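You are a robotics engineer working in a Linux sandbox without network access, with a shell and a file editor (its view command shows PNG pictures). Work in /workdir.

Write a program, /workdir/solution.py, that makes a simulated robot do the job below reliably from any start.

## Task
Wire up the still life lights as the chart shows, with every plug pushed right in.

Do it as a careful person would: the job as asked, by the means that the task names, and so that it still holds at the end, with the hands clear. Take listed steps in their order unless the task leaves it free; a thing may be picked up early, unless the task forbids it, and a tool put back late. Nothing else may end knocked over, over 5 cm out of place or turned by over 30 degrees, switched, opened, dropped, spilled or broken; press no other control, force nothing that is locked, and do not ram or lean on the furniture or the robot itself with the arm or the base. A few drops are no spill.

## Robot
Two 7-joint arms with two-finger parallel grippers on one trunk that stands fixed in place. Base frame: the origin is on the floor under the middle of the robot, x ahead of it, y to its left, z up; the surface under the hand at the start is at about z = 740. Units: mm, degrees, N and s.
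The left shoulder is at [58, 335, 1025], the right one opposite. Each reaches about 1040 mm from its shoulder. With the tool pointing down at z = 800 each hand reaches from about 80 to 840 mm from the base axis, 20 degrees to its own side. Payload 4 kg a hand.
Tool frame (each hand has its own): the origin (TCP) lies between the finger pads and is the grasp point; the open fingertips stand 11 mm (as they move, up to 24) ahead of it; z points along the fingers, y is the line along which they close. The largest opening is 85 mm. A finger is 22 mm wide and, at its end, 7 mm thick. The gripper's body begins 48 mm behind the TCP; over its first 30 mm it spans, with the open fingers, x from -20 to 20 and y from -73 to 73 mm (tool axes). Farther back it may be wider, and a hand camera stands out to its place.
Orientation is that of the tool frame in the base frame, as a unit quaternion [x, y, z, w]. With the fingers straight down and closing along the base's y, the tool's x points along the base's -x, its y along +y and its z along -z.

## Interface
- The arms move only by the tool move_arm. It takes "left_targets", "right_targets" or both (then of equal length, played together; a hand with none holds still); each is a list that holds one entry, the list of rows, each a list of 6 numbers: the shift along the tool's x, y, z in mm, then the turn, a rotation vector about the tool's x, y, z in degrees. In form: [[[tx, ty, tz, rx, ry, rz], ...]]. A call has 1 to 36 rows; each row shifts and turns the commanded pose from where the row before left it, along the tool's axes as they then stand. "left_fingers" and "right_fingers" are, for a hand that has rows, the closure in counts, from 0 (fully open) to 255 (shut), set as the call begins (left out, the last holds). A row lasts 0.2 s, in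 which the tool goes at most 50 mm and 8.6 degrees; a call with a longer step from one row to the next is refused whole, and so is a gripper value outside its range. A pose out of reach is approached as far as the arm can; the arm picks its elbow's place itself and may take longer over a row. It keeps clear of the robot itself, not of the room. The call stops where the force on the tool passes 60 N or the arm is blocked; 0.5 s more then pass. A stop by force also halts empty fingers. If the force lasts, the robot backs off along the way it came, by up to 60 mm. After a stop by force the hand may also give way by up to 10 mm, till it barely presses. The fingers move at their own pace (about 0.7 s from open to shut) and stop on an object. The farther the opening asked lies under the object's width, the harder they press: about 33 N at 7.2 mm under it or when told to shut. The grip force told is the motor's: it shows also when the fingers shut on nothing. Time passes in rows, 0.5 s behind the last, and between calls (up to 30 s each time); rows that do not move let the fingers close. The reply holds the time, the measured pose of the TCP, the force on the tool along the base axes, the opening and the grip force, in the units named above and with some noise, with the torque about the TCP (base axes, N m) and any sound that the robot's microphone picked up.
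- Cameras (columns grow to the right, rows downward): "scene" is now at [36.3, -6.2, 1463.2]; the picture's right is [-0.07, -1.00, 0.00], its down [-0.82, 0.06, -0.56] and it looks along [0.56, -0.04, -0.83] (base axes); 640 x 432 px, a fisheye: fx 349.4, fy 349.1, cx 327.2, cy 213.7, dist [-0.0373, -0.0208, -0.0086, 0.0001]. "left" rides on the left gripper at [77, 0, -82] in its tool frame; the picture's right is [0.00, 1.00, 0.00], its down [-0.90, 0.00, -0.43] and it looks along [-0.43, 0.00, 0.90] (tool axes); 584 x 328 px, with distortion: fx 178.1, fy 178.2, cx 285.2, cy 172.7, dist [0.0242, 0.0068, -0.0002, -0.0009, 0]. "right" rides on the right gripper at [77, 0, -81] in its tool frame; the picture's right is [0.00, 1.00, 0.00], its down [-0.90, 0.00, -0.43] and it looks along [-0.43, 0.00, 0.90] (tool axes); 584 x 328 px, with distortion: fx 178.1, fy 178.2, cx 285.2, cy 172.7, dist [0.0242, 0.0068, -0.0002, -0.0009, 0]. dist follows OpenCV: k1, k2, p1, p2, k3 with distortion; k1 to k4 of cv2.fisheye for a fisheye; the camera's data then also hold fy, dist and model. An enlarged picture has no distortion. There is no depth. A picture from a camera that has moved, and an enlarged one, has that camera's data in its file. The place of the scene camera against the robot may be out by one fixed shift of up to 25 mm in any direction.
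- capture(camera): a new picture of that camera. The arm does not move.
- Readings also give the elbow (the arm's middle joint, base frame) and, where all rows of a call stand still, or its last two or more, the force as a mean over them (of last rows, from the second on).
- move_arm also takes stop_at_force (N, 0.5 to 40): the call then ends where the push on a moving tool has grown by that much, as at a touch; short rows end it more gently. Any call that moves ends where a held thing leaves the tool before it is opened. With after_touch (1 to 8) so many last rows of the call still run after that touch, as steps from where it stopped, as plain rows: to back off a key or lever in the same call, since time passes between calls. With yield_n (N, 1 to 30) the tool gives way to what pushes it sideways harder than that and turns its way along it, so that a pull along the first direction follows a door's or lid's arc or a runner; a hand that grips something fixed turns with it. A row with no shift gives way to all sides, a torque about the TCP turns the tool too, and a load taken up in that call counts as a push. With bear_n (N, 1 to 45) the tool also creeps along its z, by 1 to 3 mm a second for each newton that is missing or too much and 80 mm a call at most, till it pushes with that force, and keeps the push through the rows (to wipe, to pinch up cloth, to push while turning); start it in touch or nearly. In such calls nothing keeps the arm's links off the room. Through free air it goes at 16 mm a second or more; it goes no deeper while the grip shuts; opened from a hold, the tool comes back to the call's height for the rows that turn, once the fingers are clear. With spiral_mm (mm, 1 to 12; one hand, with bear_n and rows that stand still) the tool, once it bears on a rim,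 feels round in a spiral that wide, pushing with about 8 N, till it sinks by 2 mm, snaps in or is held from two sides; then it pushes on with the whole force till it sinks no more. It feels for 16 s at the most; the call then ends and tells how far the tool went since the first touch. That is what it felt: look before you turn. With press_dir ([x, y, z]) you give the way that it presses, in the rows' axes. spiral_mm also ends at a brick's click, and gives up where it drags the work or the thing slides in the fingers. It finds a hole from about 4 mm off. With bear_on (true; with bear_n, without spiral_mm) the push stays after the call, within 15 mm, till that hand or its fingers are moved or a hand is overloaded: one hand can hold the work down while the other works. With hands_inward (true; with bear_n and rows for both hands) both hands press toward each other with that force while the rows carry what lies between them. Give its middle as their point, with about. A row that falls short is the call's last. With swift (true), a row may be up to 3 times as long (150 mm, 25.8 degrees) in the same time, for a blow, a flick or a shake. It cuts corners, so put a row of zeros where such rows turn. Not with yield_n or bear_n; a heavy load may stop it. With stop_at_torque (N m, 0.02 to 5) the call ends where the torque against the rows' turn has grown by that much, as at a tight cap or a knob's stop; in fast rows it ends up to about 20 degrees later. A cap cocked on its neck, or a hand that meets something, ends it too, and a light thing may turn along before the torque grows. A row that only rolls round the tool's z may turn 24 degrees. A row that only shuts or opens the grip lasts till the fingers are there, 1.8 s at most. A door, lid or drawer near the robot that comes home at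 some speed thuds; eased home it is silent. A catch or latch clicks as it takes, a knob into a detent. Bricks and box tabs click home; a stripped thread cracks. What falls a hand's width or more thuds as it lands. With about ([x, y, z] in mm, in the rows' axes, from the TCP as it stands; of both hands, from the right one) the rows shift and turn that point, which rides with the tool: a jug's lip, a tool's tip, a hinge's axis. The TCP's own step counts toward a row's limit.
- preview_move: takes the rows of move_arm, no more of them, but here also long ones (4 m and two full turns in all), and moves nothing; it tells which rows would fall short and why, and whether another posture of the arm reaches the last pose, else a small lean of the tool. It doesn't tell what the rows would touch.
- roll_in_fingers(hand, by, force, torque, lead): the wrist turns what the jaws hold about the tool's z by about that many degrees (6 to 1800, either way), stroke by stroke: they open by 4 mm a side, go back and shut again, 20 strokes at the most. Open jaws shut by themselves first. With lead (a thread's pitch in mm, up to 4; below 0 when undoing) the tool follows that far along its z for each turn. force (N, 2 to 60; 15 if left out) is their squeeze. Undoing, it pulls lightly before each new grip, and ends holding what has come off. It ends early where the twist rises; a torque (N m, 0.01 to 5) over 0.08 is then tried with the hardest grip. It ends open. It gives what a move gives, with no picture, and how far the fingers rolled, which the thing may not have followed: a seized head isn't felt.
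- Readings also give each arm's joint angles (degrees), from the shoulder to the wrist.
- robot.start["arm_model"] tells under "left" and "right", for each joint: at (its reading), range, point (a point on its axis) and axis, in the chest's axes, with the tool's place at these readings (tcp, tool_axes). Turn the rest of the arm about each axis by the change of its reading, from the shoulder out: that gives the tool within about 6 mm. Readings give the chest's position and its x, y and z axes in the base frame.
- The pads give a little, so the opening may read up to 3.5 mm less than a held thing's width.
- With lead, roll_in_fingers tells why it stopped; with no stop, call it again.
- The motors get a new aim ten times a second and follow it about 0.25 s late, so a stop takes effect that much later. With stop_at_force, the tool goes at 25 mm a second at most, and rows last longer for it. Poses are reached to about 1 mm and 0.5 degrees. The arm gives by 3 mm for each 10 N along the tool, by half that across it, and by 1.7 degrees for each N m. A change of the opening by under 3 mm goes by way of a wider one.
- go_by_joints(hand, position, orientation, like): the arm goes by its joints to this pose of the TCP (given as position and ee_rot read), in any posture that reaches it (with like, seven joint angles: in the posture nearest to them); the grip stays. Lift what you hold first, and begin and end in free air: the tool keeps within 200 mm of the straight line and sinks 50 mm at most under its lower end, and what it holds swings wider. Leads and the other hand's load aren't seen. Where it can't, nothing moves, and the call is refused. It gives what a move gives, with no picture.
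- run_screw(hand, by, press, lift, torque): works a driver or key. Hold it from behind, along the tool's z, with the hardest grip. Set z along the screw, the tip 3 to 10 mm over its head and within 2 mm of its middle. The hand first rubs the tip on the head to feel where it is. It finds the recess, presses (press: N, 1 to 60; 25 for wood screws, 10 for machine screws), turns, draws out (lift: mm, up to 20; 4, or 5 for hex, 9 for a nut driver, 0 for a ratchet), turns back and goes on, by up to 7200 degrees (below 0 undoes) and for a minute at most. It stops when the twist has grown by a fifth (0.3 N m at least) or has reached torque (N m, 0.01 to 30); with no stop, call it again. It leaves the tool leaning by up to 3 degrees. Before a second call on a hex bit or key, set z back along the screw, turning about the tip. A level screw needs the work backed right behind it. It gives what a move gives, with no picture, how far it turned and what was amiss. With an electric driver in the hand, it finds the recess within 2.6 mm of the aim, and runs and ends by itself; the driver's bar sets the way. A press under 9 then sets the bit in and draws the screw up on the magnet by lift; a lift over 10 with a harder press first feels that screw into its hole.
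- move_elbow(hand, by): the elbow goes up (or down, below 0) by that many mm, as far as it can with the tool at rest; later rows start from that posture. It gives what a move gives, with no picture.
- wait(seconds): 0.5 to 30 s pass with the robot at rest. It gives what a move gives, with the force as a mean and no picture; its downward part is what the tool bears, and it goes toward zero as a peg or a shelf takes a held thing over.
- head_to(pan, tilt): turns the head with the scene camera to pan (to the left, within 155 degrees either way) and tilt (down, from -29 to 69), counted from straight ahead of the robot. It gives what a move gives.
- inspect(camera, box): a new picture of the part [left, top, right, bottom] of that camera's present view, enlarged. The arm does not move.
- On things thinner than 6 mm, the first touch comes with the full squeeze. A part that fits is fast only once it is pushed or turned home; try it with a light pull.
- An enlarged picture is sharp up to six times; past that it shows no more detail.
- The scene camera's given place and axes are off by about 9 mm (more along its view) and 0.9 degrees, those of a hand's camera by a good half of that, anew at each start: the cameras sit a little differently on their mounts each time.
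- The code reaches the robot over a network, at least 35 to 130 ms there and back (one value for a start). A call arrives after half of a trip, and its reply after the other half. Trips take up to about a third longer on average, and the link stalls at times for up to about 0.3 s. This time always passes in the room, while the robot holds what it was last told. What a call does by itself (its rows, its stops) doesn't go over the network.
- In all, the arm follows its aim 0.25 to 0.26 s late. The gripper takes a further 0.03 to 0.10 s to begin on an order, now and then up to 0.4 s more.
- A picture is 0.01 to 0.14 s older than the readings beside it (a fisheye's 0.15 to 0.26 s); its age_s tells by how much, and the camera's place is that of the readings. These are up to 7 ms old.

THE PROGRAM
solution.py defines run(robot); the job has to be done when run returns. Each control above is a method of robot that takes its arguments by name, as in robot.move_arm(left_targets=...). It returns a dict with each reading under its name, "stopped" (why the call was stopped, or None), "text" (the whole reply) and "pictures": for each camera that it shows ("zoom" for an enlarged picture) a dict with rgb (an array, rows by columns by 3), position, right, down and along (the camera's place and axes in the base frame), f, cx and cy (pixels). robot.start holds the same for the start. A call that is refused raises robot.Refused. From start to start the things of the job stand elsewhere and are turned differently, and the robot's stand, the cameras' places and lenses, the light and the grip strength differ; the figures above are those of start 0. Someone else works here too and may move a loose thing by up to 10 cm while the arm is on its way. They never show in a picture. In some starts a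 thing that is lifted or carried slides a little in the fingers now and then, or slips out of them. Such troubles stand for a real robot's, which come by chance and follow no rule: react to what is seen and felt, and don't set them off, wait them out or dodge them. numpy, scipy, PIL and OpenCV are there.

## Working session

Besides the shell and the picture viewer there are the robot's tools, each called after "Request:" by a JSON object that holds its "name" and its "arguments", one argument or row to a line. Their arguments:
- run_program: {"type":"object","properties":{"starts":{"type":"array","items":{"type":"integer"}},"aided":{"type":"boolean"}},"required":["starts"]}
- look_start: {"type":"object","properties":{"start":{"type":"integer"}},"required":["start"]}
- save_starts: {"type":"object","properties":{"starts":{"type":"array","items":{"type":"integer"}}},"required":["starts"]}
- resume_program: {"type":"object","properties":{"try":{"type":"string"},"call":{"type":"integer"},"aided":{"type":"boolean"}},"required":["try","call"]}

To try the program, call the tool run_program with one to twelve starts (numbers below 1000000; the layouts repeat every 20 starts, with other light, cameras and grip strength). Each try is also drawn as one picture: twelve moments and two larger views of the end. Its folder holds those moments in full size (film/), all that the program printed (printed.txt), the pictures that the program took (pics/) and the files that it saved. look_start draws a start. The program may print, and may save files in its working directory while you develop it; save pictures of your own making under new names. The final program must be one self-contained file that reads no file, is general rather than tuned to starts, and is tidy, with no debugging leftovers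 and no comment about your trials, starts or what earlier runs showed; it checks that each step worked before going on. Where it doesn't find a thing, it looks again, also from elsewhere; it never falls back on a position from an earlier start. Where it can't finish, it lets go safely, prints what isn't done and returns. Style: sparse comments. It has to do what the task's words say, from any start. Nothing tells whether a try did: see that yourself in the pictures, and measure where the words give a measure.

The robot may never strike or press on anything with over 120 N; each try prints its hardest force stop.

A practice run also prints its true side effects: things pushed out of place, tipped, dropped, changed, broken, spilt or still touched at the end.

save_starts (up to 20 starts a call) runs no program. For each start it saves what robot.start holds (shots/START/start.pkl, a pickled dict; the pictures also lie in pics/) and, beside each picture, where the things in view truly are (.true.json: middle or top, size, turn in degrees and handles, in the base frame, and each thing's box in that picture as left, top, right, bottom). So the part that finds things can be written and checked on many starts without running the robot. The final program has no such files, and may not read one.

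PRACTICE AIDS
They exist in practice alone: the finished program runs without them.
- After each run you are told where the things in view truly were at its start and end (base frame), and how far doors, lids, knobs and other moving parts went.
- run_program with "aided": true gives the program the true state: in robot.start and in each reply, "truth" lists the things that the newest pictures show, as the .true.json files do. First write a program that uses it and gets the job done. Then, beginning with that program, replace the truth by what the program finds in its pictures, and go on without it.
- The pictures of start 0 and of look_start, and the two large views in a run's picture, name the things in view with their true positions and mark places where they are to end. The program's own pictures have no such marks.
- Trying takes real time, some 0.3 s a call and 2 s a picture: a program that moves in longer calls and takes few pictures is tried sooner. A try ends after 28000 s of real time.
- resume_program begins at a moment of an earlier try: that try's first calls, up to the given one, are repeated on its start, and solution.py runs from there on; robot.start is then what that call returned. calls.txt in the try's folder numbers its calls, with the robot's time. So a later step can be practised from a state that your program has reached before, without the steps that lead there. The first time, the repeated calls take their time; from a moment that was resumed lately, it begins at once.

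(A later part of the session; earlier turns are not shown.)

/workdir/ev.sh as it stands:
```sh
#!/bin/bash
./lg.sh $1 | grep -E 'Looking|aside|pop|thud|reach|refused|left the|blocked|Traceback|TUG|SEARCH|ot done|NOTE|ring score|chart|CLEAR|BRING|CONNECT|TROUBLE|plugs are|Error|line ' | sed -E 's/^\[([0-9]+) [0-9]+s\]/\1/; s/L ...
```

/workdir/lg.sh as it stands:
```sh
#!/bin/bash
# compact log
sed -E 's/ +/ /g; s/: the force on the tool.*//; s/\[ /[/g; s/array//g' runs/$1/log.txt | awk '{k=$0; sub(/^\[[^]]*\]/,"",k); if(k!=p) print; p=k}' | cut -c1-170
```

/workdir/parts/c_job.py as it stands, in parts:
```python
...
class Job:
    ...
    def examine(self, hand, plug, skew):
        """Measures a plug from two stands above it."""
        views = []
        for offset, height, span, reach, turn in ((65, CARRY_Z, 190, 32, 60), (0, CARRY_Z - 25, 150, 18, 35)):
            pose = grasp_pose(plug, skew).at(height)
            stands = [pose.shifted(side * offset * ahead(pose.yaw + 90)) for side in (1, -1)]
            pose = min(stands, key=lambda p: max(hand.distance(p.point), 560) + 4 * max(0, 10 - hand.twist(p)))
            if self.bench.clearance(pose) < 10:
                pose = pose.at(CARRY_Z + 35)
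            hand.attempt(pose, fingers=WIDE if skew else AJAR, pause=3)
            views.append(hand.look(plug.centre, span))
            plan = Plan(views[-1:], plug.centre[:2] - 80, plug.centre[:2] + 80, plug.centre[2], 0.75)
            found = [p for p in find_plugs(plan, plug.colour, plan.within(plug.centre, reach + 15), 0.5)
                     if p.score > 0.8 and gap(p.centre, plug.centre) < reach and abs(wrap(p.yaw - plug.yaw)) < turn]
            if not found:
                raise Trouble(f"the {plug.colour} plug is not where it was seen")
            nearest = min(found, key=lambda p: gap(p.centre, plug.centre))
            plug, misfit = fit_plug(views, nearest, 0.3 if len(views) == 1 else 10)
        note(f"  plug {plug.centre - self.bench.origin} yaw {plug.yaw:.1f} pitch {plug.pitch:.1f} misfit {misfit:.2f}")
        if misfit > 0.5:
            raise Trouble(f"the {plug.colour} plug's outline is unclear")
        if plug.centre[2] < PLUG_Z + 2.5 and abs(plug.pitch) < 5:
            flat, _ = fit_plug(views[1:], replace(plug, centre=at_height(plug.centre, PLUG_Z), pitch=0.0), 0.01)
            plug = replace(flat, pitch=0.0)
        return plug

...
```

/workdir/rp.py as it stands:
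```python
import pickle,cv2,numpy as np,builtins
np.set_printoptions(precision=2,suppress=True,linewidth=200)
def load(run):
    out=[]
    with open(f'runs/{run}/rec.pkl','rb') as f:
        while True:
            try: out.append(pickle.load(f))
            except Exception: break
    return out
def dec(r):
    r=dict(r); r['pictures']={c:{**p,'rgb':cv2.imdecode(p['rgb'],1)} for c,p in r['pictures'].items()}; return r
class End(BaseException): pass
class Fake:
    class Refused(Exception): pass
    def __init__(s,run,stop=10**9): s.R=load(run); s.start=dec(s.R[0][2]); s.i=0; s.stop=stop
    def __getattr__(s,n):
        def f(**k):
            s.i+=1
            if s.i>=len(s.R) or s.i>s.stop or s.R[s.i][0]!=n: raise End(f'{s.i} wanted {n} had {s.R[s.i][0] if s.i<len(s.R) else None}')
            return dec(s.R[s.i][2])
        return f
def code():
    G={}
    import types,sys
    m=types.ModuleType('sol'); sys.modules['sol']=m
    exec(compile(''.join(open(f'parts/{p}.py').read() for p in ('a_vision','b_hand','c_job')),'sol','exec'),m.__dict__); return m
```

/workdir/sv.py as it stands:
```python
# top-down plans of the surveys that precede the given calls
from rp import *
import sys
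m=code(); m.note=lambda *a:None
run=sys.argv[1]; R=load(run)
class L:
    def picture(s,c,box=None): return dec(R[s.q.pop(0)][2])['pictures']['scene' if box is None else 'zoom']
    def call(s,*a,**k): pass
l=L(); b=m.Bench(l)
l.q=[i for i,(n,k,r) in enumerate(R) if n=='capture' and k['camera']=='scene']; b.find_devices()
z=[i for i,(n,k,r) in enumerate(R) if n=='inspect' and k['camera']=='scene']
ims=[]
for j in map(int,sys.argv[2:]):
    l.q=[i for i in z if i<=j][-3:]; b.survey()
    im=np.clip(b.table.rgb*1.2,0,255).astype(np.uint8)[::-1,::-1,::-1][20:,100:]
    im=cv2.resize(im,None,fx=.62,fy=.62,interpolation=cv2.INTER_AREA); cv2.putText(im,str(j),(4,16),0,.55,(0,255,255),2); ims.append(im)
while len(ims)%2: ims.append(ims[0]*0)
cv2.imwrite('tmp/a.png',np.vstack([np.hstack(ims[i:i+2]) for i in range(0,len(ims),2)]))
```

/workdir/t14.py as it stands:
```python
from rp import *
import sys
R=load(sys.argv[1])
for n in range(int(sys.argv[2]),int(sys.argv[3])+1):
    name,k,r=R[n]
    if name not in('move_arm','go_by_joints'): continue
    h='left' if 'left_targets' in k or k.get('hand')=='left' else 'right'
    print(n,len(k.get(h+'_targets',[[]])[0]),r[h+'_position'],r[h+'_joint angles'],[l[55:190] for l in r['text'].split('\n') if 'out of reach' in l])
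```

Request:
{"name": "run_program", "arguments": {
  "starts": [18,17,7,11],
  "aided": true
}}

```text
start 18: the program ran to its end; ended at 1466 s after 841 calls; force stops 0; side effects: none; picture: runs/015_start18/film.png
truly, at the start (base frame, mm): green lead middle [423.0, 219.0, 742.0]; green plug middle [525.0, 177.0, 746.0], turned -126.0 degrees; green plug middle [496.0, 137.0, 746.0], turned -126.0 degrees; white lead middle [423.0, -59.0, 744.0]; white plug middle [528.0, -22.0, 746.0], turned -82.0 degrees; white plug middle [534.0, -74.0, 747.0], turned -87.0 degrees; black lead middle [440.0, -152.0, 744.0]; black plug middle [549.0, -108.0, 746.0], turned -83.0 degrees; black plug middle [543.0, -166.0, 746.0], turned -81.0 degrees; yellow lead middle [448.0, -293.0, 743.0]; yellow plug middle [539.0, -251.0, 746.0], turned -79.0 degrees; yellow plug middle [565.0, -290.0, 746.0], turned -78.0 degrees; battery pack middle [663.0, 84.0, 782.0], turned -93.0 degrees; blue spotlight middle [696.0, -266.0, 807.0], turned -88.0 degrees; red spotlight middle [682.0, 201.0, 807.0], turned -91.0 degrees; cream spotlight middle [699.0, -390.0, 807.0], turned -90.0 degrees
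truly, at the end (base frame, mm): green lead middle [511.0, -260.0, 758.0]; green plug middle [622.0, -390.0, 779.0], turned 89.0 degrees; green plug middle [603.0, -127.0, 779.0], turned 93.0 degrees; white lead middle [515.0, -225.0, 780.0]; white plug middle [618.0, -263.0, 780.0], turned 92.0 degrees; white plug middle [608.0, -176.0, 780.0], turned -87.0 degrees; black lead middle [492.0, 33.0, 757.0]; black plug middle [600.0, 88.0, 780.0], turned -93.0 degrees; black plug middle [601.0, -26.0, 780.0], turned -87.0 degrees; yellow lead middle [516.0, 85.0, 772.0]; yellow plug middle [607.0, 209.0, 780.0], turned -90.0 degrees; yellow plug middle [603.0, -76.0, 780.0], turned 93.0 degrees

start 17: the program ran to its end; ended at 1400 s after 831 calls; force stops 0; side effects: none; picture: runs/015_start17/film.png
truly, at the start (base frame, mm): green lead middle [511.0, 239.0, 744.0]; green plug middle [586.0, 317.0, 747.0], turned -59.0 degrees; green plug middle [616.0, 275.0, 746.0], turned -57.0 degrees; white lead middle [498.0, 240.0, 744.0]; white plug middle [601.0, 199.0, 747.0], turned -125.0 degrees; white plug middle [571.0, 156.0, 747.0], turned -128.0 degrees; black lead middle [474.0, 15.0, 742.0]; black plug middle [582.0, 34.0, 746.0], turned -93.0 degrees; black plug middle [580.0, -16.0, 746.0], turned -93.0 degrees; yellow lead middle [502.0, -273.0, 742.0]; yellow plug middle [596.0, -215.0, 746.0], turned -72.0 degrees; yellow plug middle [611.0, -263.0, 746.0], turned -72.0 degrees; blue spotlight middle [750.0, -134.0, 807.0], turned -90.0 degrees; cream spotlight middle [749.0, -240.0, 807.0], turned -90.0 degrees; lamp dimmer middle [725.0, 53.0, 777.0], turned -95.0 degrees
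truly, at the end (base frame, mm): green lead middle [564.0, -98.0, 759.0]; green plug middle [658.0, 35.0, 779.0], turned -95.0 degrees; green plug middle [672.0, -240.0, 780.0], turned -90.0 degrees; white lead middle [565.0, -99.0, 768.0]; white plug middle [672.0, -129.0, 780.0], turned 89.0 degrees; white plug middle [655.0, -15.0, 780.0], turned -95.0 degrees; black lead middle [561.0, 185.0, 756.0]; black plug middle [668.0, 231.0, 780.0], turned -88.0 degrees; black plug middle [669.0, 134.0, 780.0], turned -95.0 degrees; yellow lead middle [571.0, 241.0, 764.0]; yellow plug middle [664.0, 84.0, 780.0], turned 84.0 degrees; yellow plug middle [671.0, 361.0, 780.0], turned 89.0 degrees

start 7: the program ran to its end; ended at 1820 s after 1095 calls; force stops 0; side effects: none; picture: runs/015_start7/film.png
truly, at the start (base frame, mm): green lead middle [430.0, 265.0, 742.0]; green plug middle [525.0, 321.0, 746.0], turned -73.0 degrees; green plug middle [540.0, 273.0, 746.0], turned -73.0 degrees; white lead middle [375.0, 76.0, 744.0]; white plug middle [471.0, 130.0, 746.0], turned -74.0 degrees; white plug middle [484.0, 82.0, 746.0], turned -74.0 degrees; black lead middle [356.0, -47.0, 743.0]; black plug middle [464.0, -33.0, 746.0], turned -97.0 degrees; black plug middle [462.0, -84.0, 747.0], turned -99.0 degrees; yellow lead middle [375.0, -129.0, 743.0]; yellow plug middle [477.0, -173.0, 746.0], turned -125.0 degrees; yellow plug middle [447.0, -214.0, 746.0], turned -127.0 degrees; red spotlight middle [644.0, 304.0, 807.0], turned -89.0 degrees; battery pack middle [617.0, 181.0, 782.0], turned -83.0 degrees; blue spotlight middle [649.0, -183.0, 807.0], turned -89.0 degrees; cream spotlight middle [649.0, -290.0, 807.0],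 turned -90.0 degrees
truly, at the end (base frame, mm): green lead middle [462.0, -161.0, 758.0]; green plug middle [554.0, -28.0, 779.0], turned -87.0 degrees; green plug middle [572.0, -289.0, 780.0], turned -91.0 degrees; white lead middle [458.0, -128.0, 758.0]; white plug middle [571.0, -180.0, 780.0], turned 91.0 degrees; white plug middle [559.0, -77.0, 780.0], turned 92.0 degrees; black lead middle [426.0, 74.0, 750.0]; black plug middle [485.0, 174.0, 749.0], turned -25.0 degrees; black plug middle [551.0, 72.0, 780.0], turned -87.0 degrees; yellow lead middle [466.0, 166.0, 757.0]; yellow plug middle [569.0, 308.0, 781.0], turned -87.0 degrees; yellow plug middle [554.0, 23.0, 780.0], turned -88.0 degrees

start 11: the program ran to its end; ended at 1264 s after 734 calls; force stops 0; side effects: none; picture: runs/015_start11/film.png
truly, at the start (base frame, mm): green lead middle [314.0, 202.0, 739.0]; green plug middle [420.0, 175.0, 746.0], turned -117.0 degrees; green plug middle [398.0, 132.0, 746.0], turned -117.0 degrees; white lead middle [371.0, -115.0, 744.0]; white plug middle [443.0, -36.0, 746.0], turned -57.0 degrees; white plug middle [482.0, -80.0, 746.0], turned -61.0 degrees; black lead middle [400.0, -216.0, 742.0]; black plug middle [510.0, -216.0, 746.0], turned -103.0 degrees; black plug middle [498.0, -265.0, 746.0], turned -103.0 degrees; yellow lead middle [315.0, -319.0, 737.0]; yellow plug middle [424.0, -309.0, 746.0], turned -94.0 degrees; yellow plug middle [420.0, -353.0, 746.0], turned -99.0 degrees; battery pack middle [626.0, 88.0, 782.0], turned -85.0 degrees; red spotlight middle [637.0, 215.0, 807.0], turned -86.0 degrees; cream spotlight middle [649.0, -390.0, 807.0], turned -90.0 degrees; blue spotlight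 middle [650.0, -284.0, 807.0], turned -90.0 degrees
truly, at the end (base frame, mm): green lead middle [471.0, -256.0, 759.0]; green plug middle [572.0, -389.0, 780.0], turned 90.0 degrees; green plug middle [568.0, -124.0, 779.0], turned 90.0 degrees; white lead middle [465.0, -224.0, 755.0]; white plug middle [572.0, -174.0, 780.0], turned -91.0 degrees; white plug middle [572.0, -280.0, 780.0], turned -89.0 degrees; black lead middle [484.0, 50.0, 763.0]; black plug middle [572.0, -24.0, 780.0], turned -91.0 degrees; black plug middle [563.0, 82.0, 780.0], turned -84.0 degrees; yellow lead middle [473.0, 62.0, 761.0]; yellow plug middle [562.0, 216.0, 780.0], turned -85.0 degrees; yellow plug middle [572.0, -74.0, 780.0], turned -91.0 degrees
```

```bash
cd /workdir; for s in 7 11 17 18; do echo "== $s"; ./ev.sh 015_start$s | sed 's/CONNECT/C/g; s/BRING/B/g; s/plug is not where it was seen/nw/g; s/NOTE //g; s/ at \[[^]]*\]//g; s/hand out of reach[^;]*/oor/g; s/heard: //g'; done
```

```text
== 7
7 chart 60 True;40 CLEAR yellow;68 CLEAR black;95 B white;127 C white;127 inject: scene blind;127 SEARCH white;141 B white;143 unplug 3;151 > pop;157 aside;166 C white;198 C white;230 B green;269 C green;271 inject: no grasp;271 B green;273 unplug 2;282 > pop;288 aside;297 C green;330 C green;365 B black;381 inject: drop;382 > thud;384 ! black lead slipped in the fingers.;391 B black;421 ! black plug did not snap into IN.;423 aside;434 C black;448 aside;457 C black;472 aside;481 C black;515 C black;517 B black;519 unplug IN;527 > pop;533 aside;542 C black;560 ring by outline;576 C black;591 aside;600 C black;616 aside;625 C black;640 aside;649 C black;664 aside;673 C black;688 aside;697 C black;712 aside;721 C black;738 aside;747 C black;762 aside;771 C black;785 aside;794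 B yellow;829 C yellow;831 inject: no grasp;831 B yellow;833 unplug 1;843 > pop;849 aside;858 C yellow;891 C yellow;921 inject: pull RED by 30;929 > pop;933 inject: pull 2 by 11;944 > pop;952 press 1;967 press 2;983 press 3;998 press BLUE;1014 press CREAM;1031 press IN;1047 press RED;1049 RED is empty;1049 ! plug has come out of RED.;1056 C yellow;1095 Not done: the black lead is not plugged into OUT.;1095 7 of 8 plugs are in.;
== 11
3 > refused go_by_joints it found no way there; nothing moved;8 chart 60 True;41 CLEAR yellow;66 CLEAR black;91 B white;125 C white;125 inject: scene blind;125 SEARCH white;168 B green;204 C green;206 inject: no grasp;206 B green;208 unplug 2;218 > pop;224 aside;233 C green;264 C green;296 B black;311 inject: drop;312 > thud;314 ! black lead slipped in the fingers.;321 B black;327 ! black nw.;335 B black;341 ! black nw.;349 B black;351 TUG black near [-95. -445. 6.5];375 B black;413 C black;445 B yellow;447 inject: no grasp;447 TUG yellow near [-150. -567. 6.5];468 B yellow;489 aside;498 C yellow;527 C yellow;558 inject: pull RED by 30;566 > pop;570 inject: pull 2 by 11;577 > pop;585 press 1;600 press 2;615 press 3;630 press BLUE;645 press CREAM;660 press IN;676 press OUT;690 press RED;692 RED is empty;692 ! plug has come out of RED.;699 C yellow;734 8 of 8 plugs are in.;
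== 17
7 chart 60 True;40 CLEAR yellow;65 CLEAR black;89 B white;124 C white;124 inject: scene blind;124 SEARCH white;167 B green;180 > stopped in row 1 (right hand): the held thing left the tool; the commanded;183 ! green lead did not come up freely.;190 B green;224 C green;226 inject: no grasp;226 B green;228 unplug 2;236 > pop;242 aside;251 C green;285 C green;318 B black;333 inject: drop;334 > thud;336 ! black lead slipped in the fingers.;343 B black;359 > right oor;359 ! right hand fell short of its goal.;361 aside;372 B black;411 C black;440 B yellow;442 inject: no grasp;442 TUG yellow near [-122. -626. 6.5];442 ! yellow lead cannot be taken anywhere.;445 B yellow;461 > right oor;461 ! right hand fell short of its goal.;463 aside;475 B yellow;492 > right oor;492 ! right hand fell short of its goal.;494 aside;505 B yellow;526 aside;535 C yellow;566 C yellow;568 B yellow;570 unplug 1;578 > pop;584 aside;593 C yellow;625 C yellow;655 inject: pull RED by 30;662 > pop;666 inject: pull 2 by 11;674 > pop;682 press 1;697 press 2;711 press 3;727 press BLUE;742 press CREAM;757 press IN;773 press OUT;788 press RED;790 RED is empty;790 ! plug has come out of RED.;797 C yellow;831 8 of 8 plugs are in.;
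== 18
7 chart 60 True;40 CLEAR yellow;64 CLEAR black;90 B white;122 C white;122 inject: scene blind;122 SEARCH white;166 B green;201 C green;203 inject: no grasp;203 B green;205 unplug 2;213 > pop;219 aside;228 C green;260 C green;292 B black;308 inject: drop;309 > thud, thud;311 ! black lead slipped in the fingers.;318 B black;320 SEARCH black;343 ! black plug is not squarely in the fingers.;350 B black;352 SEARCH black;376 ! black plug is not squarely in the fingers.;383 B black;385 SEARCH black;397 TUG black near [-109. -443. 6.5];419 B black;453 ! black plug did not snap into IN.;455 aside;466 C black;496 ! black plug did not snap into IN.;498 aside;509 C black;543 C black;575 B yellow;577 inject: no grasp;577 TUG yellow near [-93. -655. 6.5];599 B yellow;633 C yellow;662 inject: pull RED by 30;670 > pop;674 inject: pull 2 by 11;683 > pop;691 press 1;707 press 2;723 press 3;740 press BLUE;755 press CREAM;770 press IN;785 press OUT;800 press RED;802 RED is empty;802 ! plug has come out of RED.;809 C yellow;841 8 of 8 plugs are in.;
```

```bash
cd /workdir && cat > rng.sh <<'E'
#!/bin/bash
./lg.sh $1 | awk -F'[][ ]' -v a=$2 -v b=$3 '$2>=a && $2<=b' | sed -E 's/^\[([0-9]+) [0-9]+s\]/\1/' | grep -E "${4:-.}" | cut -c1-115
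E
chmod +x rng.sh; ./rng.sh 015_start7 430 790 ' plug \[|aside|takes|outline|IN off'; echo; ./rng.sh 015_start7 127 143;  echo; ./rng.sh 015_start17 167 183; echo; ./rng.sh 015_start17 440 526 'plug|takes|reach|aside'; python sv.py 015_start7 434 481 515 600 625 771; cp tmp/a.png tmp/b.png; python sv.py 015_start17 167 440;  python -c "
import cv2,numpy as np
cv2.imwrite('tmp/a.png',np.vstack([cv2.imread('tmp/b.png'),cv2.imread('tmp/a.png')]))"
```

```text
437 left takes [-38. 50.] skew 15 cost 31 crowd 0.0
441 plug [-42. 50. 9.9] yaw -20.7 pitch -16.7 misfit 0.09
448 aside at [-101.6 75. 6.5]
460 left takes [-98. 77.] skew 0 cost -25 crowd 0.0
464 plug [-98.4 74.7 9.4] yaw -12.2 pitch -14.4 misfit 0.06
472 aside at [-111.6 75. 6.5]
484 left takes [-98. 42.] skew 0 cost -25 crowd 0.0
488 plug [-97.2 41.7 7.1] yaw -22.4 pitch 0.3 misfit 0.06
499 IN off [3.1 0.7 0. ] yaw -1.8
533 aside at [-101.6 74.9 6.5]
545 left takes [-96. 77.] skew 0 cost -24 crowd 0.0
549 plug [-96.3 75. 6.8] yaw 1.0 pitch -0.8 misfit 0.06
560 NOTE ring by outline
560 IN off [-18.5 -3.9 0. ] yaw -2.8
579 left takes [-136. 194.] skew 0 cost -42 crowd 0.0
583 plug [-138.1 187.3 9.3] yaw 56.0 pitch -16.5 misfit 0.08
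591 aside at [-106.1 182.1 6.5]
603 left takes [-95. 192.] skew 0 cost -32 crowd 0.0
607 plug [-99. 185.1 9.7] yaw 26.8 pitch -16.6 misfit 0.09
616 aside at [-106.1 182.1 6.5]
628 left takes [-96. 191.] skew 0 cost -29 crowd 0.0
632 plug [-100.7 184.1 9.6] yaw 24.5 pitch -15.6 misfit 0.05
640 aside at [-106.1 182.1 6.5]
652 left takes [-97. 189.] skew 0 cost -31 crowd 0.0
656 plug [-100.6 182.6 9.1] yaw 24.2 pitch -15.9 misfit 0.01
664 aside at [-106.1 182.1 6.5]
676 left takes [-96. 188.] skew 0 cost -29 crowd 0.0
680 plug [-99.2 182.1 9.6] yaw 25.6 pitch -14.9 misfit 0.07
688 aside at [-106.1 182.1 6.5]
700 left takes [-100. 189.] skew 0 cost -30 crowd 0.0
704 plug [-104.9 182.1 10.3] yaw 23.7 pitch -15.7 misfit 0.03
712 aside at [-106.1 182.1 6.5]
724 left takes [-99. 189.] skew 0 cost -32 crowd 0.0
728 plug [-101.5 183. 8.5] yaw 26.1 pitch -15.2 misfit 0.06
738 aside at [-106.1 182.1 6.5]
750 left takes [-96. 187.] skew 0 cost -30 crowd 0.0
754 plug [-99. 181.3 9.1] yaw 24.5 pitch -14.7 misfit 0.03
762 aside at [-106.1 182.1 6.5]
774 left takes [-97. 188.] skew 0 cost -32 crowd 0.0
778 plug [-99.8 181.8 8.3] yaw 21.9 pitch -14.6 misfit 0.05
785 aside at [-106.1 182.1 6.5]

127 CONNECT white
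127 NOTE inject: scene blind
127 SEARCH white
139 white plugs [(([-22., -93.]), -12, 1.29), (([-157., 703.]), -4, 1.06)]
141 BRING white
143 NOTE unplug 3

167 BRING green
169 green plugs [(([-186., -94.]), 150, 1.29), (([-158., -178.]), -164, 1.24)]
170 right takes [-186. -94.] skew 0 cost -22 crowd 0.0
175 plug [-181.7 -96.8 6.2] yaw 150.0 pitch -1.4 misfit 0.04
180 > stopped in row 1 (right hand): the held thing left the tool; the commanded pose is now the measured one
180 grasp off [0.4 -0.1 0.7] force [-0.4 1.1 2.6] width 12.4
182 > stopped in row 2 (right hand)
183 Looking again: the green lead did not come up freely.

442 yellow plugs [(([-122., -626.]), 72, 1.17)]
447 yellow plugs [(([-122., -626.]), 72, 1.17)]
448 right takes [-122. -626.] skew 0 cost -5 crowd 0.0
453 plug [-107.3 -626.2 7.3] yaw 71.4 pitch -3.6 misfit 0.08
461 > right hand out of reach, approached as far as the arm can: row 12 (row 12: joint 6 at its end (1 is at the sh
463 aside at [-100.1 -643.4 6.5]
477 yellow plugs [(([-122., -679.]), 138, 1.22)]
478 right takes [-122. -679.] skew 0 cost -3 crowd 2.0
483 plug [-105.1 -680.7 7.5] yaw 139.7 pitch 4.6 misfit 0.06
492 > right hand out of reach, approached as far as the arm can: row 7 (row 7: joint 6 at its end (1 is at the shou
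494 aside at [-90.1 -695.3 6.5]
507 yellow plugs [(([-110., -693.]), 12, 1.24)]
508 right takes [-110. -693.] skew -15 cost 40 crowd 0.0
512 plug [-94.1 -696.5 6.8] yaw 21.1 pitch 5.6 misfit 0.04
526 aside at [-90.1 24.9 6.5]
```

View /workdir/tmp/a.png

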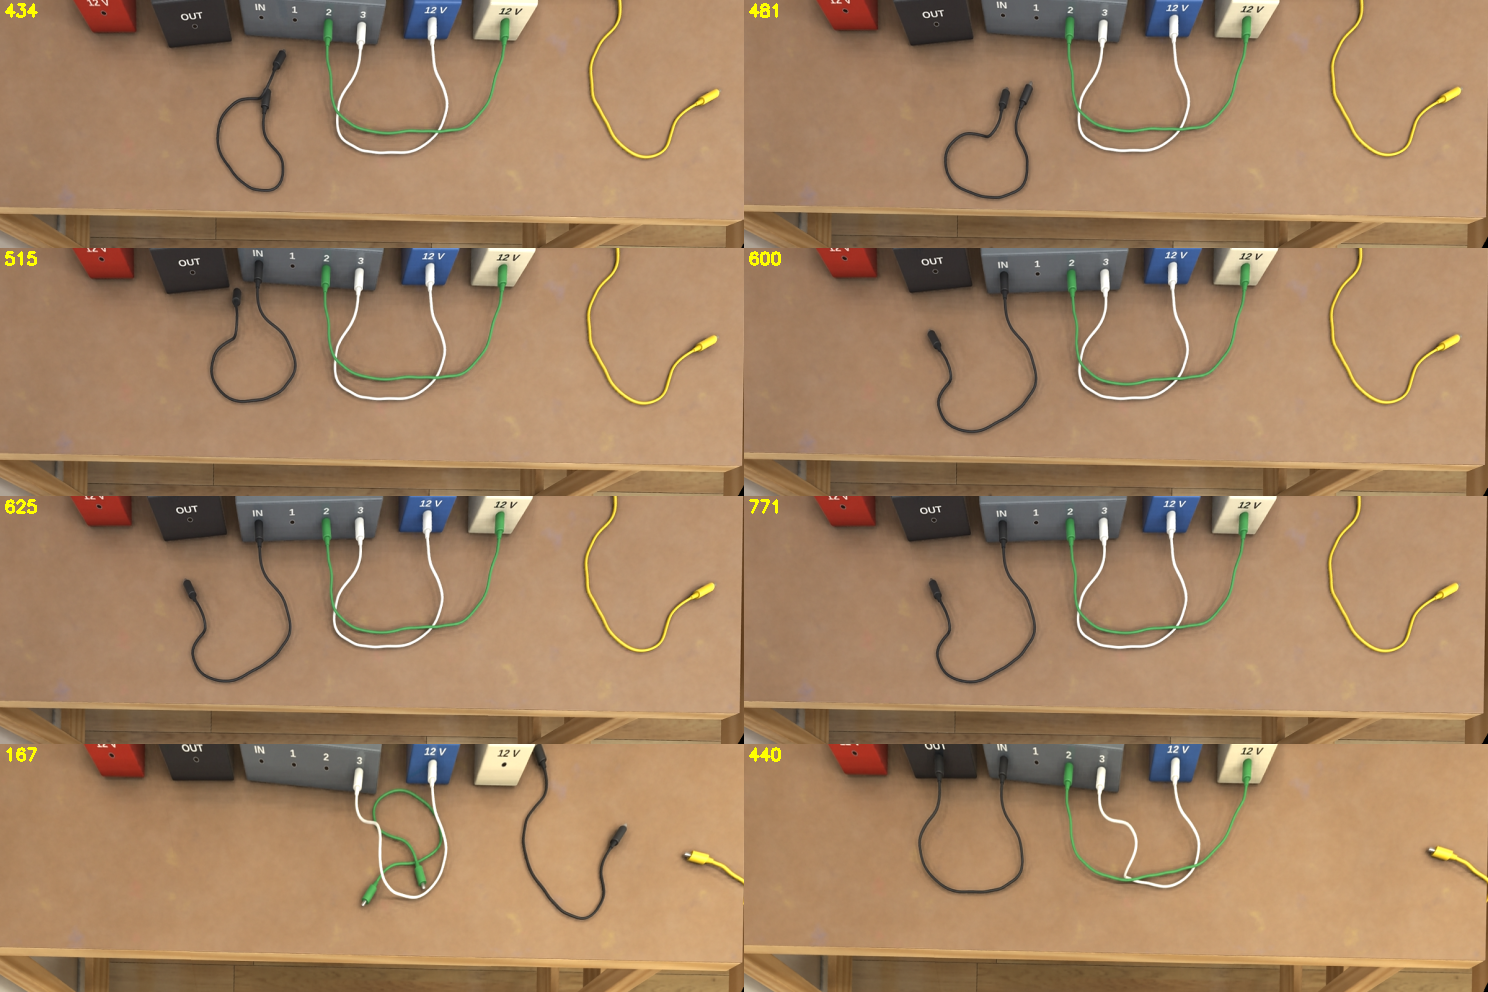

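```bash
cd /workdir && sed -i 's/\[20:,100:\]/[0:,100:]/' sv.py && python sv.py 015_start17 40 65 89 124; cp tmp/a.png tmp/b.png; python sv.py 015_start7 68 95; cp tmp/a.png tmp/c.png; python sv.py 015_start18 64 90;  cp tmp/a.png tmp/d.png; python sv.py 015_start11 66 91; python -c "
import cv2,numpy as np
cv2.imwrite('tmp/a.png',np.vstack([cv2.imread(f'tmp/{c}.png') for c in 'bcda']))"; python t14.py 015_start17 49 60 | cut -c1-60
```

```text
49 4 [588.3, -217.7, 767.5] [-9.8, 51.0, -34.9, 97.2, 47.3, 
50 1 [588.3, -217.8, 767.5] [-9.8, 51.0, -34.9, 97.1, 47.3, 
51 3 [589.0, -217.5, 778.3] [-10.9, 50.2, -36.3, 96.9, 46.2,
52 3 [587.3, -218.7, 876.4] [-15.6, 42.4, -44.7, 92.5, 38.3,
53 19 [562.3, -212.7, 1202.2] [-47.4, -13.4, -55.5, 120.7, 3
54 19 [560.4, -515.9, 1293.5] [-24.2, -8.5, -10.1, 105.8, 43
55 23 [453.6, -469.6, 1007.1] [-11.7, -0.7, 3.3, 124.7, 14.9
56 14 [592.6, -565.5, 873.8] [-37.6, 41.5, -23.6, 84.0, 21.7
57 4 [592.8, -565.2, 814.0] [-36.9, 46.4, -21.8, 87.1, 24.1,
58 12 [592.1, -564.2, 769.4] [-35.7, 50.3, -19.8, 88.7, 26.2
59 1 [592.0, -564.2, 769.3] [-35.7, 50.3, -19.8, 88.7, 26.2,
60 3 [589.8, -565.6, 876.8] [-38.8, 41.4, -25.3, 84.0, 22.6,
```

View /workdir/tmp/a.png

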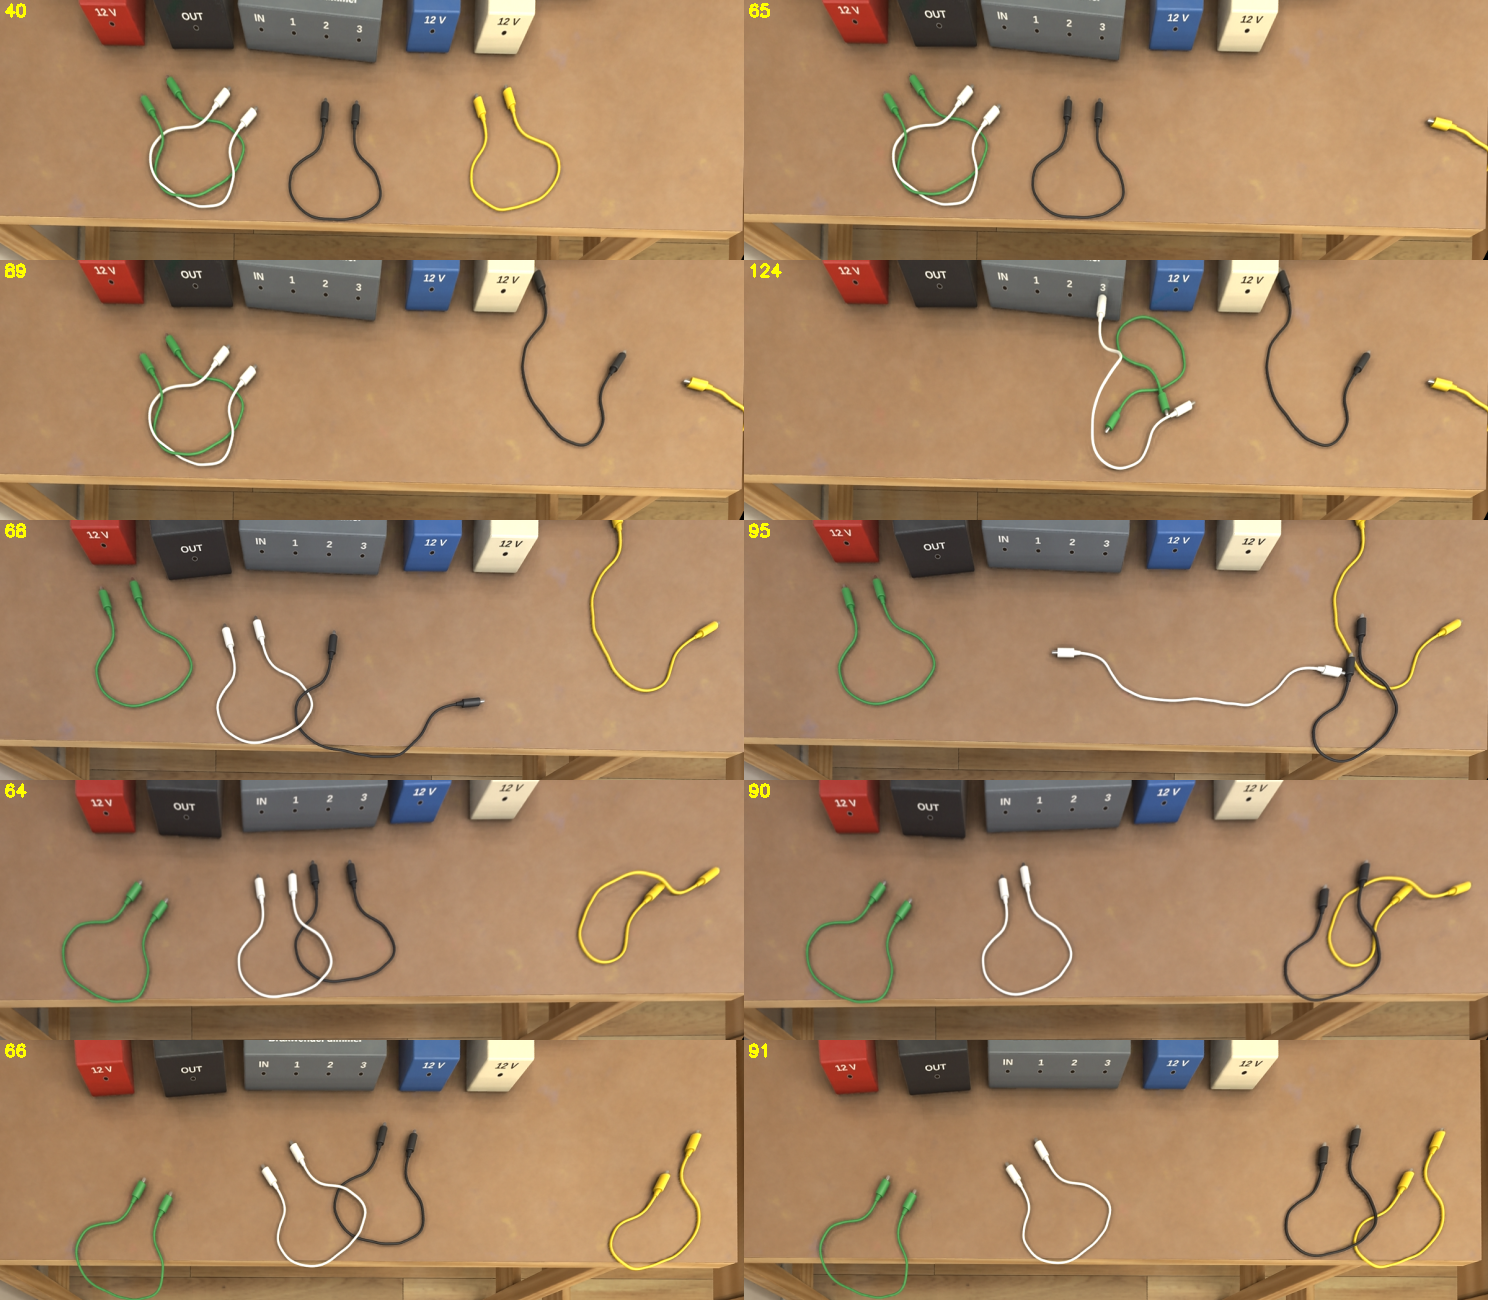

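```bash
cd /workdir && ls && wc -l parts/*.py && cat mk.py && cat parts/b_hand.py
```

```text
ba0.py
ed.py
ev.sh
good_012.py
good_013.py
lay.py
lg.sh
lib0.py
mk.py
mont.py
old
ortho0.py
parts
pics
pv.py
rng.sh
rp.py
runs
sheet.py
shots
sm.py
solution.py
start0
stats0.py
stats1.py
sv.py
t10.py
t11.py
t12.py
t13.py
t14.py
t3.py
t4.py
t5.py
t6.py
t7.py
t8.py
t9.py
t_vis.py
t_vis2.py
tmp
  401 parts/a_vision.py
  273 parts/b_hand.py
  694 parts/c_job.py
    8 parts/x_chart.py
   43 parts/x_fault.py
   42 parts/x_lift.py
   37 parts/z_dev.py
 1498 total
import sys
extra=[a for a in sys.argv[1:] if a.startswith('x_')]
parts=['a_vision','b_hand','c_job']+extra+([] if 'final' in sys.argv else ['z_dev'])
src=''.join(open(f'parts/{p}.py').read() for p in parts)
compile(src,'solution.py','exec'); open('solution.py','w').write(src)


# ---------------------------------------------------------------- arms

TILT = 10.0
CARRY_Z = TABLE_Z + 135
HANG_Z = TABLE_Z + 550
FINGER_REACH = 24.0
GRIP_DEPTH = 20.5
GRIP_BEHIND = 4.0
AJAR, WIDE, SHUT = 180, 150, 255
SWING_ROWS = 7  # one swing of a hanging lead
STILL = [0.0] * 6


class Trouble(Exception):
    """A step did not go as meant; the job looks again and goes on."""


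def heard(reply, sound):
    return any(line.startswith("heard") and sound in line for line in reply["text"].splitlines())


class Link:
    """The robot with its latest readings, and whether a plug was heard to pop out."""

    def __init__(self, robot):
        self.robot, self.readings, self.popped = robot, dict(robot.start), False

    def call(self, control, **arguments):
        try:
            reply = getattr(self.robot, control)(**arguments)
        except self.robot.Refused as refusal:
            raise Trouble(f"{control} was refused: {refusal}")
        self.readings.update(reply)
        self.popped |= heard(reply, "pop")
        return reply

    def picture(self, camera, box=None):
        if box is None:
            return self.call("capture", camera=camera)["pictures"][camera]
        return self.call("inspect", camera=camera, box=[int(round(c)) for c in box])["pictures"]["zoom"]


@dataclass(eq=False)
class Pose:
    """A tool pose: fingers down, leaning forward by tilt, with the camera on the side away from yaw."""
    point: np.ndarray
    yaw: float = 0.0
    tilt: float = TILT

    @property
    def axes(self):
        return Rotation.from_euler("yz", [180 - self.tilt, self.yaw], degrees=True).as_matrix()

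    def shifted(self, by):
        return replace(self, point=self.point + by)

    def at(self, z):
        return replace(self, point=at_height(self.point, z))

    def place(self, local):
        return self.point + np.asarray(local) @ self.axes.T


def pose_with(local, point, yaw, tilt=TILT):
    """The pose that brings a point of the tool frame to a point in the room."""
    pose = Pose(np.zeros(3), yaw, tilt)
    return pose.shifted(point - pose.place(local))


def gripper_shell():
    slices = [(24, -11, 11, 22), (12, -11, 11, 25), (0, -11, 11, 29), (-15, -20, 20, 40), (-30, -20, 20, 58),
              (-48, -22, 22, 64), (-62, -30, 30, 64), (-78, -42, 42, 64), (-70, 40, 100, 46), (-110, -45, 100, 46)]
    return np.array([(x, y, z) for z, low, high, half in slices
                     for x in np.linspace(low, high, 5) for y in np.linspace(-half, half, 11)])


SHELL = gripper_shell()
RESTS = {"left": Pose(np.array([145.0, 498, 960]), 100, 0), "right": Pose(np.array([60.0, -560, 1000]), -125, 0)}


class Hand:
    def __init__(self, link, name):
        self.link, self.name = link, name
        self.side = 1 if name == "left" else -1
        self.shoulder = np.array([58.0, 335 * self.side, 1025])
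        self.rest, self.ready = RESTS[name], Pose(np.array([340.0, 390 * self.side, 1010]), 45 * self.side, 0)
        self.fix, self.tone, self.calibrated = np.zeros(6), None, False
        self.lens = link.picture(name)
        view = View(self.lens)
        self.mount = self.axes.T @ (view.origin - self.point), self.axes.T @ view.axes

    def read(self, what):
        return np.array(self.link.readings[f"{self.name}_{what}"], float)

    @property
    def point(self):
        return self.read("position")

    @property
    def axes(self):
        return Rotation.from_quat(self.read("ee_rot")).as_matrix()

    @property
    def opening(self):
        return float(self.read("gripper_width"))

    @property
    def pose(self):
        axes = self.axes
        yaw = np.degrees(np.arctan2(-axes[0, 1], axes[1, 1]))
        return Pose(self.point, yaw, np.degrees(np.arctan2(axes[:, 2] @ ahead(yaw), -axes[2, 2])))

    @property
    def resting(self):
        return np.linalg.norm(self.point - self.rest.point) < 30

    def distance(self, point):
        return gap(point, self.shoulder)

    def bearing(self, point):
        return np.degrees(np.arctan2(point[1] - self.shoulder[1], point[0] - self.shoulder[0]))

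    def twist(self, pose):
        """How far the wrist is turned from its stop; below zero the elbow has to swing out."""
        return (self.side * (pose.yaw - self.bearing(pose.point)) + 60) % 360 - 60

    def allows(self, pose):
        return -35 <= self.twist(pose) <= 285

    def rows(self, poses, step, turn=6.5, blend=1):
        """Rows through the poses in straight lines; blend spreads each change of speed over that many rows."""
        marks = [np.array([*p.point, self.bearing(p.point) + self.side * self.twist(p), p.tilt])
                 for p in (self.pose, *poses)]
        path = [marks[0]] * (blend - 1)
        for a, b in zip(marks, marks[1:]):
            count = int(max(np.linalg.norm(b[:3] - a[:3]) / step, np.linalg.norm(b[3:] - a[3:]) / turn)) + 1
            path += list(np.linspace(a, b, count + 1)[1:])
        path += [marks[-1]] * (blend - 1)
        point, axes, rows = self.point, self.axes, []
        for mark in np.lib.stride_tricks.sliding_window_view(np.array(path), blend, axis=0).mean(-1):
            pose = Pose(mark[:3], *mark[3:])
            roll = Rotation.from_matrix(axes.T @ pose.axes).as_rotvec(degrees=True)
            rows.append([float(v) for v in (*axes.T @ (pose.point - point), *roll)])
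            point, axes = pose.point, pose.axes
        return rows

    def route(self, poses):
        return [self.ready, *poses] if self.resting else list(poses)

    def reaches(self, *poses):
        if not all(map(self.allows, poses)):
            return False
        try:
            reply = self.link.call("preview_move", **{f"{self.name}_targets": [self.rows(self.route(poses), 400, 90)]})
        except Trouble:
            return False
        return "short" not in reply["text"]

    def send(self, rows, fingers=None, **options):
        if fingers is not None:
            options[f"{self.name}_fingers"] = fingers
        return self.link.call("move_arm", **{f"{self.name}_targets": [rows]}, **options)

    def attempt(self, *poses, step=44, blend=1, pause=2, **options):
        """Moves through the poses and returns the last reply, stopped or not."""
        rows = self.rows(self.route(poses), step, blend=blend) + [STILL] * pause
        for i in range(0, len(rows), 36):
            reply = self.send(rows[i:i + 36], **options)
            if reply["stopped"] or "out of reach" in reply["text"]:
                break
        return reply

    def move(self, *poses, **options):
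        reply = self.attempt(*poses, **options)
        if reply["stopped"]:
            raise Trouble(f"the {self.name} hand was stopped on its way")
        if np.linalg.norm(self.point - poses[-1].point) > 25:
            raise Trouble(f"the {self.name} hand fell short of its goal")

    def settle(self, pose, tolerance):
        for _ in range(4):
            if np.linalg.norm(self.point - pose.point) < tolerance:
                return
            self.move(pose, pause=3)

    def grip(self, counts):
        self.send([STILL], fingers=counts)

    def release(self):
        self.grip(AJAR)
        self.attempt(self.pose.at(max(CARRY_Z, self.point[2])), pause=0)

    def close_on(self, pose):
        """Comes down to a pose, feeling for anything in the way, and shuts the fingers."""
        self.move(pose.at(self.point[2]), pose.shifted(45 * UP), pause=0)
        self.move(pose.shifted(14 * UP), stop_at_force=6)
        self.settle(pose.shifted(14 * UP), 1.0)
        self.attempt(pose, step=3, stop_at_force=4)
        if self.point[2] > pose.point[2] + 0.7 and self.read("ft_force")[2] < 2:
            self.attempt(pose, step=1, stop_at_force=4)
        self.grip(SHUT)
        note(f"  grasp off {self.point - pose.point} force {self.read('ft_force')} width {self.opening}")

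    def fold(self):
        """Goes to rest by the joints, with the elbow up and the wrist unwound."""
        like = [-self.side * self.bearing(self.rest.point), -5, 0, 128, 0, 57, 180 - self.twist(self.rest)]
        try:
            self.link.call("go_by_joints", hand=self.name, like=[float(a) for a in like],
                           position=self.rest.point.tolist(),
                           orientation=Rotation.from_matrix(self.rest.axes).as_quat().tolist())
        except Trouble:
            self.attempt(self.ready, self.rest)

    def park(self):
        if not self.resting:
            clear = self.pose.at(max(CARRY_Z + 40, self.point[2])).shifted(-35 * ahead(self.bearing(self.point)))
            self.attempt(clear, self.ready, pause=0)
            self.fold()

    def look(self, point, span):
        """An enlarged view that is about span mm wide at that point."""
        shift, turn = self.mount
        v = (point - self.point - self.axes @ shift) @ self.axes @ turn
        size = np.array(self.lens["rgb"].shape[1::-1])
        half = size / 2 * np.clip(span * self.lens["f"] / v[2] / size[0], 1 / 6, 1)
        middle = np.clip([self.lens["cx"], self.lens["cy"]] + self.lens["f"] * v[:2] / v[2], half, size - half)
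        picture = self.link.picture(self.name, (*middle - half, *middle + half))
        if self.tone is None:
            self.tone = table_tone(picture["rgb"])
        view = View(picture, self.fix, self.tone)
        inner = self.opening / 2 - 2
        for side in (1, -1):
            view.blank(self.pose.place([(x, side * (inner + y), z) for x in (-13, 13)
                                        for y, z in ((0, 26), (18, 26), (0, -35), (45, -35))]))
        return view


@dataclass(eq=False)
class Hold:
    """A plug or cable in a hand: its middle in the tool frame, and the tool's tilt that holds it level."""
    hand: Hand
    colour: str = ""
    centre: np.ndarray = field(default_factory=lambda: np.array([-GRIP_BEHIND, 0, GRIP_DEPTH]))
    tilt: float = TILT
    exact: bool = True
    least_opening: float = 10.0

    def pose(self, centre, yaw):
        return pose_with(self.centre, centre, yaw, self.tilt)

    def before(self, device, socket, distance):
        """The pose with the pin's tip that far in front of a socket."""
        return self.pose(device.socket(socket) - (distance + PIN + PLUG_HALF) * ahead(device.yaw), device.yaw)

    def lookout(self, device, socket):
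        aside = 22 * (np.sign(device.sockets[socket]) or self.hand.side)
        return self.before(device, socket, 18).shifted(aside * ahead(device.yaw + 90)).at(CARRY_Z + 10)

    def plugging(self, device, socket):
        return [self.lookout(device, socket), self.before(device, socket, 14), self.before(device, socket, -PIN - 12)]

    def hanging(self, over, z=HANG_Z, back=0, tilt=70):
        """The pose in which the lead hangs over a point, or is drawn back from it toward the shoulder."""
        yaw = self.hand.bearing(over)
        centre = at_height(over, z) + (32 - back) * ahead(yaw)
        return pose_with(self.centre, centre, yaw + 8 * self.hand.side, tilt)

    def laying(self, landing):
        """The poses that set the hanging plug down at a point and lay it flat."""
        return [self.hanging(landing, HANG_Z - 55, -25), self.hanging(landing, HANG_Z - 95, 10),
                self.hanging(landing, HANG_Z - 240, 120, 45), self.hanging(landing, HANG_Z - 300, 140, 32)]
```

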